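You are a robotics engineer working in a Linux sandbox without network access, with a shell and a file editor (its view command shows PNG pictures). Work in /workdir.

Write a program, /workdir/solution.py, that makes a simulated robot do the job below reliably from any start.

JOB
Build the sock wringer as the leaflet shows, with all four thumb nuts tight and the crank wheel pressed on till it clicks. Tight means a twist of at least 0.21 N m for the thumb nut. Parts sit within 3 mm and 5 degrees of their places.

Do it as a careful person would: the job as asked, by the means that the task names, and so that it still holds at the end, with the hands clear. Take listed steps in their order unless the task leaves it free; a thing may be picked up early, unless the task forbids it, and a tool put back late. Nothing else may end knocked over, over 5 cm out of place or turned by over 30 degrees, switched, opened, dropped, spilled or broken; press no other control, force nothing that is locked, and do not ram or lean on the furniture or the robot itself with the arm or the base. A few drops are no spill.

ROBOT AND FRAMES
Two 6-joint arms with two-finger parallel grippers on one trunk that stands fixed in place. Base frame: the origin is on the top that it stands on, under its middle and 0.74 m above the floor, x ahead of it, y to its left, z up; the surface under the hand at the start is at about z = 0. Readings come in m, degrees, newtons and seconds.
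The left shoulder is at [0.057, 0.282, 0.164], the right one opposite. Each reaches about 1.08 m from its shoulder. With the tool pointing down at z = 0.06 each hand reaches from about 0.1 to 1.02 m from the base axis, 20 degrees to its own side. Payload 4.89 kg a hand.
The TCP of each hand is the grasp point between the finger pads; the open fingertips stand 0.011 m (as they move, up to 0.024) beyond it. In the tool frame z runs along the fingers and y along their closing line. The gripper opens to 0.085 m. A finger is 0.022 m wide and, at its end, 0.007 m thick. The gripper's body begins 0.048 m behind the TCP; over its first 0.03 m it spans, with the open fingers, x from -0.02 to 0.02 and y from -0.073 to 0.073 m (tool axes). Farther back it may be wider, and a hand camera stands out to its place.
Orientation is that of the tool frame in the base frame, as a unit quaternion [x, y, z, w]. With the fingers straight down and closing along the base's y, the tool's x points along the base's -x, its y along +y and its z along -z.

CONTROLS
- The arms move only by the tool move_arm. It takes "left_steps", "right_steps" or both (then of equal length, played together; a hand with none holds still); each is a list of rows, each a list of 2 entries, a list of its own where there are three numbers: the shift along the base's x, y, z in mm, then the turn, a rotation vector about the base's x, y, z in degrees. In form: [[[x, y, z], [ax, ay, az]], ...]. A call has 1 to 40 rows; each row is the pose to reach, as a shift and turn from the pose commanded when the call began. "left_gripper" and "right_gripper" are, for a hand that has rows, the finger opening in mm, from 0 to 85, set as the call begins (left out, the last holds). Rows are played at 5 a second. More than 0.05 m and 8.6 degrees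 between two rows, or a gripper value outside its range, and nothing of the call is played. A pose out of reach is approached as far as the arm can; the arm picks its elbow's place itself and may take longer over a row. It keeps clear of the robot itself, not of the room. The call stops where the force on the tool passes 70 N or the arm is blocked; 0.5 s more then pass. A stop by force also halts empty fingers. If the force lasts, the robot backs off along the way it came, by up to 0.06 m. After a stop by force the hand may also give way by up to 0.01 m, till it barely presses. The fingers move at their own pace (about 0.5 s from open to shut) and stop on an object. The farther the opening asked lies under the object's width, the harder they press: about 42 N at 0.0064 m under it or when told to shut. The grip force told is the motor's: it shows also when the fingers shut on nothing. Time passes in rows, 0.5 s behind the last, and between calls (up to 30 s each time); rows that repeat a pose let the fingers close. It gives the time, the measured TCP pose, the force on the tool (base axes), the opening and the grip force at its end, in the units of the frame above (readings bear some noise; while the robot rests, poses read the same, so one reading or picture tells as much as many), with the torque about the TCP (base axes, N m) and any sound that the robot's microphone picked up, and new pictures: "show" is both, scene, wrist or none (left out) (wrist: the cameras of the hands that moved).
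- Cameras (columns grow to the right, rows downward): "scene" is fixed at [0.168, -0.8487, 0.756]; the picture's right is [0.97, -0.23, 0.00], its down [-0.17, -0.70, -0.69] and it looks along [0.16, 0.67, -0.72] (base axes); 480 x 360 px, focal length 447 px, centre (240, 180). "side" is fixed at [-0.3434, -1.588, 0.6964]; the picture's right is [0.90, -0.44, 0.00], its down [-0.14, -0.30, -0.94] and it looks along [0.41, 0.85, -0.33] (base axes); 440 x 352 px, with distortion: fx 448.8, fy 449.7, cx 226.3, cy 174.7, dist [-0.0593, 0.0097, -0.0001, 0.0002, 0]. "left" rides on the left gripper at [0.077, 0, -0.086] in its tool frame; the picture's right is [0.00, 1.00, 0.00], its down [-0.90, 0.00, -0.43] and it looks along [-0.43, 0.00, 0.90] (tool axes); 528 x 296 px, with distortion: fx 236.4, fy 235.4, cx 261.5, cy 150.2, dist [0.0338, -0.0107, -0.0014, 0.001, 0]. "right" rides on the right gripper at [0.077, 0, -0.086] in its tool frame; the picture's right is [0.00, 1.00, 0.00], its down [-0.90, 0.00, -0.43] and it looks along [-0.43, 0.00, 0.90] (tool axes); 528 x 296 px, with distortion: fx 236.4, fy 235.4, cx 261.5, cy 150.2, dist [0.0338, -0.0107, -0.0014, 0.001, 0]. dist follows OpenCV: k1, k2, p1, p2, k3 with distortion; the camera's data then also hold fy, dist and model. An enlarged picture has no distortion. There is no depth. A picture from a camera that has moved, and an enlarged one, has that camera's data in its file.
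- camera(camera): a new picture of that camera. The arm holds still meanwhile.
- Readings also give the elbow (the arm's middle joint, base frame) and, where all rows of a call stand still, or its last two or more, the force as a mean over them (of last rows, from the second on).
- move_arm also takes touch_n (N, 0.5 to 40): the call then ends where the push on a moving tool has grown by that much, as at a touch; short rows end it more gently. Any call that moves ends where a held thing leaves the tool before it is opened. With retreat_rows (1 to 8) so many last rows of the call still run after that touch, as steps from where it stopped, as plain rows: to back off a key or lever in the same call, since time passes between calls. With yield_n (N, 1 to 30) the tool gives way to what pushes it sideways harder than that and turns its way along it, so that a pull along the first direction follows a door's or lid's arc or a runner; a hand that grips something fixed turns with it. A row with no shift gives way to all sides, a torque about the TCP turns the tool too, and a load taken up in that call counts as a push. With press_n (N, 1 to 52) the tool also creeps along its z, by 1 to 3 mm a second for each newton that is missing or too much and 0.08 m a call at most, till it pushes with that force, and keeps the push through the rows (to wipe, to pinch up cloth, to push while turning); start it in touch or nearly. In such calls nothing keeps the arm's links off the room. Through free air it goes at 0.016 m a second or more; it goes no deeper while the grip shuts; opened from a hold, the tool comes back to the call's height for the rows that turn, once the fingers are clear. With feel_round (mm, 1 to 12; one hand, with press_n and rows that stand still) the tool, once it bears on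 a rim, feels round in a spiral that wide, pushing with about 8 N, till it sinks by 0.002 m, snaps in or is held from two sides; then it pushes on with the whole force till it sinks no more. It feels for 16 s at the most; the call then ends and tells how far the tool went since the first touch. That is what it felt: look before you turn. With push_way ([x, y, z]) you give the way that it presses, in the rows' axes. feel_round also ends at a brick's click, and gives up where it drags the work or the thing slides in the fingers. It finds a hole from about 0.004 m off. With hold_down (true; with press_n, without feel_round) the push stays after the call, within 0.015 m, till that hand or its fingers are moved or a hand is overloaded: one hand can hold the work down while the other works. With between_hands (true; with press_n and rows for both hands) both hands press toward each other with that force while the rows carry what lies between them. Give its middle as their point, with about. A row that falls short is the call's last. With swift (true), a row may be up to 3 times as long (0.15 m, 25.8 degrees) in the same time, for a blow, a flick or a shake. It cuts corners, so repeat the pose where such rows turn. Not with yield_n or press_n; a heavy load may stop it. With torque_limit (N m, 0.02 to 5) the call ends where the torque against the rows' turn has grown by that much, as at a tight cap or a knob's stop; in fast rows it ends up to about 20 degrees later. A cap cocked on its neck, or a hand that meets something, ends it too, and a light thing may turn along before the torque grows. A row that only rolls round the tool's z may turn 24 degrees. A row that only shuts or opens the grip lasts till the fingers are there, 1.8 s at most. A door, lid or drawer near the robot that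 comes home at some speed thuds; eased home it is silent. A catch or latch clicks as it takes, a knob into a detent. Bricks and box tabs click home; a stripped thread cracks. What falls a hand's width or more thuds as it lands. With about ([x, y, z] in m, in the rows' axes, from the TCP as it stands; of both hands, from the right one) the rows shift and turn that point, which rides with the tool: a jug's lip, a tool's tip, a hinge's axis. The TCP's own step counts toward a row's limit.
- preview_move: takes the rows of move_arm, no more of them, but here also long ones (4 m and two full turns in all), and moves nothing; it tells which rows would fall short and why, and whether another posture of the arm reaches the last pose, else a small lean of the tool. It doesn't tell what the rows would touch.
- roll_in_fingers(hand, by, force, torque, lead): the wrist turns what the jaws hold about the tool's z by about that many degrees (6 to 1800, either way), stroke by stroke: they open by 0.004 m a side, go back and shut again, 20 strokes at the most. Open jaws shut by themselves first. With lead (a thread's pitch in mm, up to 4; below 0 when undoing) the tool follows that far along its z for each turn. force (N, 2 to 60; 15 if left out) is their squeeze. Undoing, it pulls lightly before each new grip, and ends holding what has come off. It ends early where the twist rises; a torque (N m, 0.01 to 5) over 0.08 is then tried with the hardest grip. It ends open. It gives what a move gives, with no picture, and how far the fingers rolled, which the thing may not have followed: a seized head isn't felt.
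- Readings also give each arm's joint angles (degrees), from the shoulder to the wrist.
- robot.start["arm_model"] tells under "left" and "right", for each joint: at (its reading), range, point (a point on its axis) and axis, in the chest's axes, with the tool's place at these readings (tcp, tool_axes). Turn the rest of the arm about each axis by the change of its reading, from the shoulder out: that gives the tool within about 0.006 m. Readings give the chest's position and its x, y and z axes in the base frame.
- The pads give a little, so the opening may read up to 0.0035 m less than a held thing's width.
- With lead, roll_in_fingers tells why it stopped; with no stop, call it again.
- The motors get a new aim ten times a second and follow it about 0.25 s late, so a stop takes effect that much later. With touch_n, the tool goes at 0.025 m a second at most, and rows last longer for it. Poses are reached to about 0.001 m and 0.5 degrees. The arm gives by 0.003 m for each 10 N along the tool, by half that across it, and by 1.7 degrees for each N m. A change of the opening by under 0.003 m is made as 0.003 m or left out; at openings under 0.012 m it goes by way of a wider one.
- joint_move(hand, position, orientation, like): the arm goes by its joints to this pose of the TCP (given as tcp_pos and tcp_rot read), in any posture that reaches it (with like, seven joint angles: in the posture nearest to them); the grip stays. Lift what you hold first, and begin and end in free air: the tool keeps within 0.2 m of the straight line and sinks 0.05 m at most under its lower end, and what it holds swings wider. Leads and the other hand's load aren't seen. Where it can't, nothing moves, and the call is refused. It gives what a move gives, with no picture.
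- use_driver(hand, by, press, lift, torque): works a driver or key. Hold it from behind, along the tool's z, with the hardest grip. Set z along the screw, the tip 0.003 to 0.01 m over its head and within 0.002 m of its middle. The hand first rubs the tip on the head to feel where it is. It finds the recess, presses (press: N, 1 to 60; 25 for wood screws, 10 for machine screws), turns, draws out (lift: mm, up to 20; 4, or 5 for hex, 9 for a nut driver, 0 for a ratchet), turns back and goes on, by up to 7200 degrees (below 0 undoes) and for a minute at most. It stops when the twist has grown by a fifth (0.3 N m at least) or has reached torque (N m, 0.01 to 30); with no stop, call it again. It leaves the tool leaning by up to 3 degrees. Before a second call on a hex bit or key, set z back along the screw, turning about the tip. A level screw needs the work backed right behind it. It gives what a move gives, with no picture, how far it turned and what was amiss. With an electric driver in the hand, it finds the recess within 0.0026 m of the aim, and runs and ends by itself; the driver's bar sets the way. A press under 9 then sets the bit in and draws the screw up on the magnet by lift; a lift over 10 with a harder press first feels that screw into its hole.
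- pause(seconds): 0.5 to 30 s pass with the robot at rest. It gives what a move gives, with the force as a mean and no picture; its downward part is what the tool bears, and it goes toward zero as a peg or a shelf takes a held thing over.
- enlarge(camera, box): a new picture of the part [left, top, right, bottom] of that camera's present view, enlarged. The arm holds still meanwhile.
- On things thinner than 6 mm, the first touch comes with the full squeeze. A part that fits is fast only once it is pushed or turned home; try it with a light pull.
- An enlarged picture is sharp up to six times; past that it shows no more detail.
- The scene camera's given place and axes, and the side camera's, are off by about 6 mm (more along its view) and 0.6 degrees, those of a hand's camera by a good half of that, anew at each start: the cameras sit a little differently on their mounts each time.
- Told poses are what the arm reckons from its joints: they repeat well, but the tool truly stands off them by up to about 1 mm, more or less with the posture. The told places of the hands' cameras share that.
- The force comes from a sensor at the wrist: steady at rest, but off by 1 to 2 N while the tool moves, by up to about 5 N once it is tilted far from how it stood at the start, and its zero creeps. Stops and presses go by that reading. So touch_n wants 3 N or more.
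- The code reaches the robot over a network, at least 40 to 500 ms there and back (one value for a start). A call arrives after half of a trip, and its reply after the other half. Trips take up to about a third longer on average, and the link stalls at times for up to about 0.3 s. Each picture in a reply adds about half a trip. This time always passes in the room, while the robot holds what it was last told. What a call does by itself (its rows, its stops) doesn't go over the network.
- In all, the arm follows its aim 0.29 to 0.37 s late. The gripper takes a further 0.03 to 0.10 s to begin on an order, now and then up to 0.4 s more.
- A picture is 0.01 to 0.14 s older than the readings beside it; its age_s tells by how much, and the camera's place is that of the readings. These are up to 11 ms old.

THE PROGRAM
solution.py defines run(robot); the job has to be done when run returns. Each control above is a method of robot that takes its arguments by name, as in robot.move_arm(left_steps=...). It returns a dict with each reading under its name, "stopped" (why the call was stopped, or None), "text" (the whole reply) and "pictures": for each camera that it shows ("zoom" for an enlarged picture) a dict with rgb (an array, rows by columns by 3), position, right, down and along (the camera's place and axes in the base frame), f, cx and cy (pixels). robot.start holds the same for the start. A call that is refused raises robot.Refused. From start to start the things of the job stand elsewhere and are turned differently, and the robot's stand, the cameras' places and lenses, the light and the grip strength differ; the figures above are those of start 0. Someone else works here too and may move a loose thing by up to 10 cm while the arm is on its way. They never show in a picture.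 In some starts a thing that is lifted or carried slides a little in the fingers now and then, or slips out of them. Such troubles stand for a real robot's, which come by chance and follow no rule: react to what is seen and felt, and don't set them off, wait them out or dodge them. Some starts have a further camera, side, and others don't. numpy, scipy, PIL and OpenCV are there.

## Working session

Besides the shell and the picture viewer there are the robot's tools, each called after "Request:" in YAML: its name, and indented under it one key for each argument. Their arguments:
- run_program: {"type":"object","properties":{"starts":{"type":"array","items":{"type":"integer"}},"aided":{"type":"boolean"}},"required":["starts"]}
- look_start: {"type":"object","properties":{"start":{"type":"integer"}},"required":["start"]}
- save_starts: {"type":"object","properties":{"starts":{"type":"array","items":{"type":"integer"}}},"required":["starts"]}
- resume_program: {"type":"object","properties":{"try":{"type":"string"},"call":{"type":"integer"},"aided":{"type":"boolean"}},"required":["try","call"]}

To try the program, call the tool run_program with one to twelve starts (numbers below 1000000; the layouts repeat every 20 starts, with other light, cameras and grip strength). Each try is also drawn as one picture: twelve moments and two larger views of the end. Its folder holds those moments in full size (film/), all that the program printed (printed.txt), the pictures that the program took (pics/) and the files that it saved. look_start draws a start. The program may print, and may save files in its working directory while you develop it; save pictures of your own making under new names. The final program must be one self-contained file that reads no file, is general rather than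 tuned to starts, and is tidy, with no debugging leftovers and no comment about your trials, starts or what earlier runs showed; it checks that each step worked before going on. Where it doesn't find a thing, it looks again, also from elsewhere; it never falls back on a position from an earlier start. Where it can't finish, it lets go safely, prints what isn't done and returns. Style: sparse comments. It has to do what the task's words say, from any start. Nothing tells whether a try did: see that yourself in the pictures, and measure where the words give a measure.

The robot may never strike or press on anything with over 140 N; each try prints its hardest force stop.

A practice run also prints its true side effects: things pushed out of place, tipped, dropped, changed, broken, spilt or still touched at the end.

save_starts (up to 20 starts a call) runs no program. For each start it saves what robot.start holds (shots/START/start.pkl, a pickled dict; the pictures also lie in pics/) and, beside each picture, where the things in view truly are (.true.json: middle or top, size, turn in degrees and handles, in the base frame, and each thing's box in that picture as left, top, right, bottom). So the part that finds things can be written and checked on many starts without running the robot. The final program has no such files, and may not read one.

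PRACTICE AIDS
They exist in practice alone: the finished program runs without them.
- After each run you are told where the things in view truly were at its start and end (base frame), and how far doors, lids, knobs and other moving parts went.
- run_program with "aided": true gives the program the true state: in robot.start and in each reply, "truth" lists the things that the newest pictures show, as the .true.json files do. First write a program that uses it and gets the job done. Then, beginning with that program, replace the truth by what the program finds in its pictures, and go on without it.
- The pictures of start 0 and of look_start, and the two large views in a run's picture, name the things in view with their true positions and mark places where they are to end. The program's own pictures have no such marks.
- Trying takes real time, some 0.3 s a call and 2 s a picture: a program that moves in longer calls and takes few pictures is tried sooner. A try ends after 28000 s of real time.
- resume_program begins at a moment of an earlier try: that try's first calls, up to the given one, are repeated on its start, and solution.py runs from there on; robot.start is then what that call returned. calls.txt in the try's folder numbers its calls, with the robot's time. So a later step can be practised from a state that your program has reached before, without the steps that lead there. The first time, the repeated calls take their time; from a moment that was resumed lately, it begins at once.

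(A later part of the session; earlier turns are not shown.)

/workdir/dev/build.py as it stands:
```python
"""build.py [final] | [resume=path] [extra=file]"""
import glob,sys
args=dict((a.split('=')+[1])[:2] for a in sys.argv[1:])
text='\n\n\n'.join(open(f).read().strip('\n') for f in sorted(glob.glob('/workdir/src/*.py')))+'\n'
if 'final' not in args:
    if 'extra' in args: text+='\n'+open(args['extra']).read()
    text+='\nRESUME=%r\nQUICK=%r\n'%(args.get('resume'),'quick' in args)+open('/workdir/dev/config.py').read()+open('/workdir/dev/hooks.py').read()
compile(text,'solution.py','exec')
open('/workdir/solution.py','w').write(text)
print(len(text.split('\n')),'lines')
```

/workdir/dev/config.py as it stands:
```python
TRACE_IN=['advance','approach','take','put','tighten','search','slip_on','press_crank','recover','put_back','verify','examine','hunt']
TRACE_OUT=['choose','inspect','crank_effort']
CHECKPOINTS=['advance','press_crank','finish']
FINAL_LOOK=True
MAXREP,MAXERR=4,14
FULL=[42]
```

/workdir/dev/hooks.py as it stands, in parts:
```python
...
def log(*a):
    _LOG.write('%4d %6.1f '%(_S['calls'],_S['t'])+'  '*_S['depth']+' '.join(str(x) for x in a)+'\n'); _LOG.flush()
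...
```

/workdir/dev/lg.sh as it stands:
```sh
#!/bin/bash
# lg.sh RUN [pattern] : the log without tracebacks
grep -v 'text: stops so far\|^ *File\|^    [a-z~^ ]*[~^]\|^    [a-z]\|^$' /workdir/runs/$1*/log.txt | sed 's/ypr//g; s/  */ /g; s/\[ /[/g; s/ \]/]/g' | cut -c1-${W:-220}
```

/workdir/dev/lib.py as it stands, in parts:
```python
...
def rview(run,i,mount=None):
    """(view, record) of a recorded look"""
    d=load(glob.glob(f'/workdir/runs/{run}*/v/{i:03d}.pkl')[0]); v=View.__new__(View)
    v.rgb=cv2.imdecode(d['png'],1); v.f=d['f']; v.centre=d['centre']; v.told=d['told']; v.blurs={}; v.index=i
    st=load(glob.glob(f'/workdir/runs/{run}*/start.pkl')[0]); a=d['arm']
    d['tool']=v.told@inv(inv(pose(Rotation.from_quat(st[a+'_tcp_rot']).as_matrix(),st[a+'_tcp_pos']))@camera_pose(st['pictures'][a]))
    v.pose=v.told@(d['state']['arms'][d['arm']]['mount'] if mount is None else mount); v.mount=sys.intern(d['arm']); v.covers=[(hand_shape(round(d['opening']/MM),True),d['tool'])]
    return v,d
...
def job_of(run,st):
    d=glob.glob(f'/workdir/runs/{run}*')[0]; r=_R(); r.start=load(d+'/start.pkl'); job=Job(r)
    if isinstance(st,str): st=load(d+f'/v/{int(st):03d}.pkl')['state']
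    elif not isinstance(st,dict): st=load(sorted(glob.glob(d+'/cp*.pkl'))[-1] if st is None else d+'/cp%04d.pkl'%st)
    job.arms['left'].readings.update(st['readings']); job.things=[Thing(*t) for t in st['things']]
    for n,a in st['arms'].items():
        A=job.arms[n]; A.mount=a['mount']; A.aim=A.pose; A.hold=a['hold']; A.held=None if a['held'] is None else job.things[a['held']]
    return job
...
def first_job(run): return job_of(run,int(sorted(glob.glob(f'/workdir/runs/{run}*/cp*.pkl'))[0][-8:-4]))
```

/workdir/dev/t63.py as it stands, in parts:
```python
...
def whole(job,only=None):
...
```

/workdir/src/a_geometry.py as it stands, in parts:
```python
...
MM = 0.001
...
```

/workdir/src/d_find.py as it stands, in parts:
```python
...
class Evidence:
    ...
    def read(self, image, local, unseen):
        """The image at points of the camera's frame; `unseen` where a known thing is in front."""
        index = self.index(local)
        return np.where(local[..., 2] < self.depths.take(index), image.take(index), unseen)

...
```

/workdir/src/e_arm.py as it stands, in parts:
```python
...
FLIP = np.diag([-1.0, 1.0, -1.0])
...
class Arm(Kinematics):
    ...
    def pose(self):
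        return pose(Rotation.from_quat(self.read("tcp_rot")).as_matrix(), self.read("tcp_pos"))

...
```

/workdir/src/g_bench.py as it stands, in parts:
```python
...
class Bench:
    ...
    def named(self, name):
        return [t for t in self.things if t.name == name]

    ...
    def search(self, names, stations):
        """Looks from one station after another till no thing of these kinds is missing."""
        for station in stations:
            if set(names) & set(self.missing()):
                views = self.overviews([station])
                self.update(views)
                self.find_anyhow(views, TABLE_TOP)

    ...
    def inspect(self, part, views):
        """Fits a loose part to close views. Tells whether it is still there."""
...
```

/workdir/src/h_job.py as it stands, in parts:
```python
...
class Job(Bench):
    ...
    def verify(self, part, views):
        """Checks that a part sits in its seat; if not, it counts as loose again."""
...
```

```bash
cd /workdir; W=200 dev/lg.sh 044_start152 | grep -vE 'detect|sort_boards|sight_base|checkpoint' | head -70
```

```text
 4 1005.8 pads d[-0.15 -0.55 -5.64] r[-0.04 -0.01 -0.2] 0.82
 8 1009.5 pads d[-1.62 -2.23 0.34] r[-0.11 0.08 -0.13] 0.9
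 47 1039.8 search .. ..
 47 1039.8 advance bridge ..
 47 1039.8 choose -> [bridge[452.2 -104.1 16.3] [80. -0.1 -0.2], Move(right w16 o28 rel28 drop0 cost0.32 final lean0 at [342. 17. 121.] [88. 0. 0.])] 0.1s
 47 1039.8 approach bridge[452.2 -104.1 16.3] [80. -0.1 -0.2] Move(right w16 o28 rel28 drop0 cost0.32 final lean0 at [342. 17. 121.] [88. 0. 0.]) ..
 56 1083.3 refine inspect bridge [8, 9] Fit(0.65/0.95 n543 [451.3 -104.3 16.9] [80.1 0. -0.2]) d[-0.9 -0.16 0.65] r[-0.13 0.03 0.06]
 56 1083.3 locate bridge [8, 9] 3.6s Fit(0.77/0.95 n469 [451.3 -104.3 16.9] [-99.9 -0. -179.8])
 56 1083.3 refine inspect bridge [8, 9] Fit(0.77/0.95 n469 [451.3 -104.3 16.9] [-99.9 -0. -179.8]) d[-0. 0. -0.01] r[0. 0.01 0.]
 56 1083.3 inspect -> True 4.2s
 56 1083.3 choose -> [bridge[451.3 -104.3 17.] [-99.9 -0. -180.], Move(right w22 o34 rel34 drop0 cost3.95 stage lean0 at [360. -260. 25.] [-150. 0. 180.])] 8.6s
 57 1083.3 approach -> Move(right w22 o34 rel34 drop0 cost3.95 stage lean0 at [360. -260. 25.] [-150. 0. 180.]) 12.9s
 57 1083.3 take bridge[451.3 -104.3 17.] [-99.9 -0. -180.] Move(right w22 o34 rel34 drop0 cost3.95 stage lean0 at [360. -260. 25.] [-150. 0. 180.])
 61 1104.5 > move_arm right 12 {'touch_n': 7} p [451.7 -104.1 35.1] F [-1.3, 0.5, 0.7] M [-0.11, -0.2, 0.01] o 0.0339 0.0 | 
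 62 1106.7 > move_arm right 3 {'right_gripper': 14.0} p [451.7 -104.1 35.2] F [-1.6, 0.2, 0.8] M [-0.07, -0.18, 0.02] o 0.0221 37.2 | 
 63 1108.8 put Move(right w22 o34 rel34 drop0 cost3.95 stage lean0 at [360. -260. 25.] [-150. 0. 180.])
 71 1113.3 fit check_hold bridge [10] sup 0.71 n145 d[-0.07 -0.44 0.01] r[-0. 0.03 -0.02]
 71 1113.3 hold d[-0.16 -0.49 -0.39] r[-0. 0.03 -0.02]
 74 1120.6 > move_arm right 11 {'touch_n': 10} p [359.4 -259. 50.5] F [-0.9, 0.4, -1.7] M [-0.09, -0.13, 0.01] o 0.0221 36.6 | 
 75 1122.5 > move_arm right 6 {'touch_n': 4} p [359.3 -259.2 43.5] F [-1.2, 0.4, -1.4] M [-0.09, -0.18, 0.0] o 0.0221 36.3 | row 6 (right): TOUCH
 77 1126.3 advance bridge ..
 77 1126.3 choose -> [bridge[360. -260. 25.] [-150. 0. 180.], Move(right w18 o30 rel30 drop0 cost6.39 stage lean60 at [340. -260. 46.4] [0. 0. 65.])] 0.4s
 77 1126.3 approach bridge[360. -260. 25.] [-150. 0. 180.] Move(right w18 o30 rel30 drop0 cost6.39 stage lean60 at [340. -260. 46.4] [0. 0. 65.]) ..
 83 1136.2 refine inspect bridge [11, 12] Fit(0.75/0.85 n591 [358.9 -259.8 24.2] [-149.4 0.1 -179.8]) d[-1.06 0.18 -0.81] r[-0.15 -0.18 0.64]
 83 1136.2 refine inspect bridge [11, 12] Fit(0.75/0.85 n591 [358.9 -259.8 24.2] [-149.4 0.1 -179.8]) d[-0.01 -0. -0.] r[0.01 0. 0.]
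 83 1136.2 inspect -> True 0.4s
 83 1136.2 choose -> [bridge[358.4 -259.1 25.] [-149.3 -0. -180.], Move(right w18 o30 rel30 drop0 cost6.40 stage lean60 at [340. -260. 46.4] [0. 0. 65.])] 0.3s
 84 1136.2 approach -> Move(right w18 o30 rel30 drop0 cost6.40 stage lean60 at [340. -260. 46.4] [0. 0. 65.]) 0.9s
 84 1136.2 take bridge[358.4 -259.1 25.] [-149.3 -0. -180.] Move(right w18 o30 rel30 drop0 cost6.40 stage lean60 at [340. -260. 46.4] [0. 0. 65.])
 88 1145.2 > move_arm right 12 {'touch_n': 7} p [268. -262.3 35.4] F [-3.3, 0.8, -0.2] M [-0.19, -0.27, 0.3] o 0.0305 0.0 | 
 89 1146.7 > move_arm right 3 {'right_gripper': 10.0} p [267.9 -262.3 35.4] F [-3.8, 0.6, -0.3] M [-0.16, -0.32, 0.36] o 0.0179 25.9 | 
 90 1148.8 put Move(right w18 o30 rel30 drop0 cost6.40 stage lean60 at [340. -260. 46.4] [0. 0. 65.])
 97 1160.5 fit check_hold bridge [13] sup 0.45 n255 d[0.01 -0.12 -0.] r[0.03 -0.07 -0.12]
 97 1160.5 hold d[-0.03 -0.15 1.01] r[0.12 0.23 0.04]
 100 1167.4 > move_arm right 11 {'touch_n': 10} p [419.7 -231.4 89.3] F [-2.8, 0.6, -4.1] M [-0.42, -0.36, 0.32] o 0.0179 26.2 | 
 101 1169.3 > move_arm right 6 {'touch_n': 4} p [419.6 -230.6 81.8] F [-3.2, 0.9, -1.8] M [-0.51, -0.36, 0.33] o 0.0179 26.4 | row 6 (right): TOUCH
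 103 1173.2 advance bridge ..
 103 1173.2 choose -> [bridge[340. -260. 13.] [0. 0. 0.], Move(right w16 o28 rel28 drop0 cost0.38 final lean0 at [342. 17. 121.] [88. 0. 0.])] 0.0s
 103 1173.2 approach bridge[340. -260. 13.] [0. 0. 0.] Move(right w16 o28 rel28 drop0 cost0.38 final lean0 at [342. 17. 121.] [88. 0. 0.]) ..
 111 1182.4 refine inspect bridge [14, 15] Fit(0.35/0.74 n511 [341.1 -256.9 14.2] [-2.7 0.9 0.2]) d[1.05 3.06 1.19] r[0.21 0.91 -2.67]
 111 1182.4 locate bridge [14, 15] 2.8s Fit(0.71/0.95 n521 [341.3 -250.3 15.4] [-2.8 1.7 -0.])
 111 1182.4 refine inspect bridge [14, 15] Fit(0.71/0.95 n521 [341.3 -250.3 15.4] [-2.8 1.7 -0.]) d[0. -0. -0.] r[0. -0. -0.]
 111 1182.4 inspect -> True 3.2s
 111 1182.4 choose -> [bridge[341.3 -250.3 15.6] [-2.8 1.7 -0.], Move(right w16 o28 rel28 drop0 cost0.37 final lean0 at [342. 17. 121.] [88. 0. 0.])] 0.0s
 112 1182.4 approach -> Move(right w16 o28 rel28 drop0 cost0.37 final lean0 at [342. 17. 121.] [88. 0. 0.]) 3.4s
 112 1182.4 take bridge[341.3 -250.3 15.6] [-2.8 1.7 -0.] Move(right w16 o28 rel28 drop0 cost0.37 final lean0 at [342. 17. 121.] [88. 0. 0.])
 115 1192.6 > move_arm right 12 {'touch_n': 7} p [341.6 -249.8 47.8] F [-1.2, 0.3, 0.5] M [-0.07, -0.18, 0.0] o 0.0277 0.1 | 
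 116 1194.1 > move_arm right 3 {'right_gripper': 8.0} p [341.6 -249.8 48.] F [-0.6, -0.1, 0.4] M [-0.05, -0.27, -0.05] o 0.016 31.1 | 
 117 1196.2 put Move(right w16 o28 rel28 drop0 cost0.37 final lean0 at [342. 17. 121.] [88. 0. 0.])
 125 1202.7 fit check_hold bridge [16] sup 0.59 n170 d[0.32 0.23 -0.] r[0.01 -0.06 0.08]
 125 1202.7 hold d[0.73 0.63 -0.4] r[0.07 0. 0.03]
 134 1211.3 > move_arm right 13 {'touch_n': 5} p [342.2 16.9 152.9] F [-1.1, 0.3, -1.7] M [-0.06, -0.16, 0.0] o 0.016 31.0 | row 13 (right): TOUCH
 139 1216.2 verify bridge[342.4 16.7 120.9] [88.3 0. 0.] ..
 139 1216.2 refine verify bridge [18] Fit(0.68/0.98 n228 [342. 16.7 119.6] [88.7 -0.5 0.8]) d[-0.44 0.02 -1.31] r[0.51 0.77 0.41]
```

View /workdir/runs/044_start152/film.png

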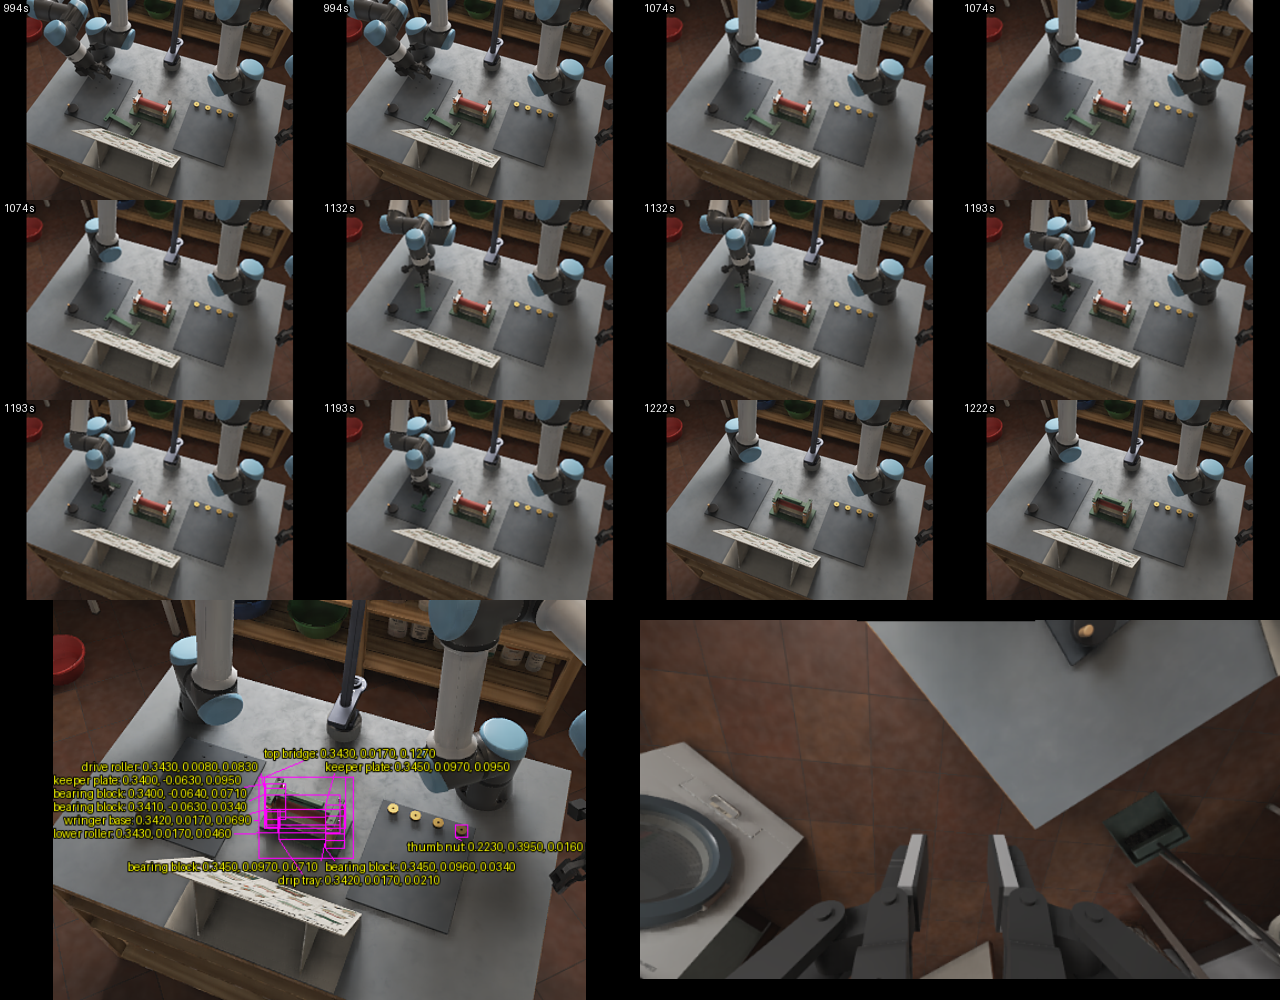

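```bash
cd /workdir; cat > dev/t88.py <<'EOF'
exec(open('/workdir/dev/lib.py').read())
import re
for r in sorted(sum((glob.glob(f'runs/{a}*') for a in sys.argv[1:]),[])):
    run=os.path.basename(r); L=open(r+'/log.txt').read().split('\n'); out=[]
    for k,l in enumerate(L):
        m=re.search(r'refine (inspect|verify) (tray|bridge) \[([\d, ]+)\]',l)
        if not m: continue
        ids=[int(x) for x in m[3].split(',')]; vs=[rview(run,i) for i in ids]; job=job_of(run,vs[-1][1]['state']); views=[v for v,_ in vs]
        part=job.named(m[2])[0]
        if m[1]=='verify':
            job.verify(part,views); out.append('%s:%s'%(m[2][0],'ok' if part.seat is not None else 'LOOSE%.0f'%part.pose[2,2])); continue
        was='True' in next(x for x in L[k:] if 'inspect ->' in x)
        now=job.inspect(part,views)
        nxt=next((x for x in L[k:k+8] if 'choose -> [' in x),None); d=0
        if was and nxt: d=np.linalg.norm(np.array([float(x) for x in re.search(r'\[[a-z ]+\[([^\]]+)\]',nxt)[1].split()])-part.pose[:3,3]/MM)
        out.append('%s%s%s d%.1f'%(m[2][0],'' if now==was else ' CHANGED',' FLIP' if part.pose[2,2]<0 else '',d))
    print(run,*out,sep=' | ',flush=True)
EOF
(python3 dev/t88.py 034 035 > /tmp/a.txt 2>&1 &); python3 dev/t88.py 036 037; sleep 5; cat /tmp/a.txt
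```

```text
036_start101 | t d0.1 | t:ok | b d0.0 | b:ok
036_start105 | t d0.1 | t:ok | b d0.1 | b d0.0 | b:ok
036_start107 | t d0.3 | t:ok | b d0.1 | b:ok
036_start118 | t d0.3 | t:ok | b d0.0 | b:ok
036_start82 | t d0.1 | t:ok | b d0.0 | b:ok
036_start88 | t d0.2 | t:ok | b d0.1 | b:ok
036_start90 | t d0.0 | t:LOOSE1 | t d1.0 | t d0.2 | t:ok | b d0.1 | b:ok
036_start94 | t d0.0 | t:ok | b d0.1 | b:ok
036_start96 | t d0.0 | t:ok | b d0.0 | b:ok
036_start99 | t d0.0 | t:ok | b d0.0 | b:ok
037_start116 | t d0.7 | t d0.2 | t d0.2 | t:ok | b d0.0 | b:ok
037_start120 | t d0.1 | t:ok | b d0.0 | b:ok
037_start123 | t d0.0 | t:ok | b d0.1 | b:ok
037_start124 | t d0.3 | t:ok | b d0.0 | b:ok
037_start126 | t d0.0 | t d0.2 | t d0.4 | t:ok | b d0.0 | b:ok
037_start129 | t d0.4 | t:ok | b d0.1 | b:ok
037_start131 | t d0.1 | t:ok | b d0.1 | b:ok
037_start133 | t d0.0 | t:ok | b d0.0 | b:ok
037_start135 | t d0.4 | t:ok | b d0.1 | b:ok
037_start137 | t d0.1 | t d0.1 | t:ok | b d0.0 | b:ok
037_start138 | t d0.0 | t:ok | b d0.1 | b:ok
037_start49 | t d0.8 | t d0.2 | t:ok | b d0.1 | b:ok
034_start60 | t d0.2 | t:ok | b d0.1 | b:ok
034_start63 | t d0.0 | t:ok | b d0.1 | b:ok
034_start65 | t d0.0 | t:ok | b d0.2 | b:ok
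034_start67 | t d0.1 | t d0.0 | t d0.0 | t:ok | b d0.0 | b:ok
035_start62
035_start68
035_start70
035_start72 | t d0.1 | t:ok | b d0.0 | b:ok
035_start74
035_start75 | t d0.0 | t:ok | b d0.0 | b:ok
035_start76
035_start79
035_start85
035_start87
035_start98
```

```bash
cd /workdir; cat > dev/t89.py <<'EOF'
exec(open('/workdir/dev/t63.py').read().split("if __name__=='__main__':\n  for s in map")[0])
for s in map(int,sys.argv[1:]):
    runs=[os.path.basename(r) for r in sorted(glob.glob('/workdir/runs/03[4-7]*')) if int(r.split('start')[1])%20==s]
    job=first_job(runs[-1]); t=time.time(); o=whole(job,['block','plate','spring','nut','crank']); print(s,'%.0fs'%(time.time()-t),' || '.join(o),flush=True)
EOF
(timeout 560 python3 dev/t89.py 0 1 2 3 4 5 6 7 8 9 > /tmp/a.txt 2>&1 &); timeout 560 python3 dev/t89.py 10 11 12 13 14 15 16 17 18 19 | cut -c1-420; sleep 10; cut -c1-420 /tmp/a.txt
```

```text
10 30s nut: (226,279) l28 15>15 c1.7 F0>0 5s || nut: (163,274) l28 15>15 c2.3 F0>0 2s
11 27s block: (455,147) l80 0>0 c4.3 S0>0 1s || block: (378,315) l80 45>45 c8.3 S90>0 0s || block: (464,1) r37 0>0 c4.1 S90>90 0s | (220,-40) l80 45>45 c9.6 S90>0 1s || spring: (379,10) l18 45>45 c7.5 S90>180 2s || nut: (210,261) l28 15>15 c1.5 F0>0 4s || nut: (161,275) l28 15>15 c2.3 F0>0 2s || crank: (462,-516) r54 45>45 c3.3 F0>90 0s
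12 46s spring: (367,169) l18 0>30 c4.7 S30>0 8s || spring: (237,439) l18 30>30 c6.1 S0>0 5s || nut: (224,395) l28 15>15 c1.7 F0>0 1s || crank: (476,-369) r54 45>47 c3.6 F0>90 7s
13 29s spring: (343,297) l18 45>45 c7.4 S90>180 3s || nut: (155,264) l28 15>15 c1.9 F0>0 1s || crank: (439,-576) r54 60>33 c4.1 F0>90 9s
14 33s spring: (405,115) l18 0>0 c3.0 S90>90 1s | (380,220) l18 45>45 c7.5 S90>0 2s || nut: (56,261) l28 15>15 c2.2 F0>0 1s || crank: (504,-396) r54 30>61 c4.0 F0>90 10s
15 105s spring: (387,296) l18 45>45 c7.6 S90>180 8s || spring: (202,288) r18 0>0 c7.8 S0>0 4s || nut: (64,251) l28 15>15 c2.0 F0>0 1s || crank: (483,-498) r54 29>20 c4.4 S1>50 9s | (300,-300) r54 13>23 c4.1 S36>50 10s | (300,-300) r54 13>23 c4.0 S36>50 10s | (300,-300) r54 13>23 c4.1 S36>50 10s | (300,-300) r54 13>23 c4.0 S36>50 10s | (300,-300) r54 13>23 c4.1 S36>50 10s | (300,-300) r54 13>23 c4.0 S36>50 10s | (300,
16 29s block: (343,2) l80 0>0 c4.3 S90>90 0s | (160,-80) r37 0>0 c7.3 S90>90 0s | (160,-200) l37 45>45 c10.1 S90>90 1s | (160,-100) r37 45>45 c7.6 S90>90 1s | (160,-80) r80 45>45 c9.5 S90>0 1s || spring: (446,297) l18 45>45 c7.3 S90>180 3s || nut: (73,261) l28 15>15 c2.6 F0>0 1s || crank: (477,-573) r54 30>60 c4.1 F0>90 9s
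17 29s nut: (39,213) l28 15>15 c1.9 F0>0 2s || crank: (477,-520) r54 45>45 c3.6 F0>90 8s
18 50s spring: (370,294) l18 45>45 c7.6 S90>180 3s || nut: (56,208) l28 15>15 c1.8 F0>0 4s || nut: (143,283) l28 15>15 c2.7 F0>0 1s || crank: (537,-542) r54 22>15 c5.0 S36>0 8s | (260,100) r54 45>47 c4.1 F0>90 13s
19 42s nut: (171,371) l28 30>30 c4.5 F0>0 4s || crank: (465,-475) r54 29>52 c3.6 F36>90 6s
0 30s nut: (395,20) r28 6>30 c2.0 F36>0 4s || nut: (159,284) l28 15>15 c2.4 F0>0 2s || crank: (487,-515) r54 45>45 c3.6 F0>90 9s
1 35s spring: (361,292) l18 45>45 c7.6 S90>180 4s || spring: (331,11) l18 0>0 c3.0 S90>90 2s | (200,-20) r18 45>45 c7.2 S90>0 2s || nut: (45,127) l28 22>15 c2.2 F37>0 2s || nut: (224,286) l28 11>45 c5.9 S41>0 7s || crank: (487,-532) r54 45>45 c3.6 F0>90 8s
2 30s block: (463,407) l80 45>45 c7.7 S90>0 0s || nut: (227,355) l28 15>15 c1.6 F0>0 1s || crank: (477,-419) r54 45>45 c3.6 F0>90 10s
3 34s spring: (383,294) l18 45>45 c7.5 S90>180 4s || spring: (450,16) l18 0>0 c2.9 S90>90 1s | (260,60) l18 45>45 c7.6 S90>0 2s || nut: (139,281) l28 15>15 c2.6 F0>0 3s || nut: (281,287) l28 17>30 c3.1 F45>0 1s || crank: (473,-540) r54 45>45 c3.5 F0>90 7s
4 25s spring: (374,111) l18 45>45 c8.2 S90>180 3s || nut: (186,355) l28 39>20 c5.8 S38>60 2s | (300,200) l28 7>30 c1.6 F37>0 1s
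5 23s nut: (50,215) l28 15>15 c1.9 F0>0 2s || crank: (362,-582) r54 17>60 c3.4 F36>90 0s
6 27s block: (532,283) l80 45>45 c8.0 S90>0 1s || spring: (380,293) l18 45>45 c7.3 S90>180 2s || nut: (125,284) l28 30>30 c2.8 F0>0 1s || crank: (506,-497) r54 30>60 c3.9 F0>90 10s
7 29s plate: (255,294) l80 18>0 c6.0 S18>0 2s || crank: (495,-545) r54 45>47 c3.6 F0>90 7s
8 28s nut: (157,292) l28 15>15 c2.4 F0>0 1s || crank: (477,-470) r54 45>45 c3.4 F0>90 0s
9 38s spring: (461,114) l18 45>45 c7.3 S90>0 2s || nut: (371,123) l28 5>45 c5.6 S40>0 5s || nut: (189,379) l28 30>15 c5.1 S45>60 2s | (300,220) l28 7>30 c1.6 F37>0 1s || crank: (477,-420) r54 45>45 c3.6 F0>90 10s
```

```bash
cd /workdir; sed -i "s/whole(job,\['block','plate','spring','nut','crank'\])/whole(job)/" dev/t89.py; (python3 dev/t89.py 16 | cut -c1-900 > /tmp/a.txt &) ; python3 dev/t89.py 15 | cut -c1-900; cat /tmp/a.txt; python3 dev/build.py final; cp solution.py final_045.py; python3 -m pyflakes solution.py 2>&1 | head; awk 'length>135' solution.py | wc -l
```

```text
15 35s spring: (387,296) l18 45>45 c7.6 S90>180 8s || spring: (202,288) r18 0>0 c7.8 S0>0 4s || nut: (64,251) l28 15>15 c2.0 F0>0 1s || crank: (483,-498) r54 59>30 c3.6 F1>90 7s
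16 32s block: (343,2) l80 0>0 c4.3 S90>90 0s | (160,-80) r37 0>0 c7.3 S90>90 0s | (160,-200) l37 45>45 c10.1 S90>90 1s | (160,-100) r37 45>45 c7.6 S90>90 1s | (160,-80) r80 45>45 c9.5 S90>0 1s || spring: (446,297) l18 45>45 c7.3 S90>180 3s || nut: (73,261) l28 15>15 c2.6 F0>0 1s || crank: (477,-573) r54 45>47 c3.8 F0>90 8s
2448 lines
python3.13: No module named pyflakes
0
```

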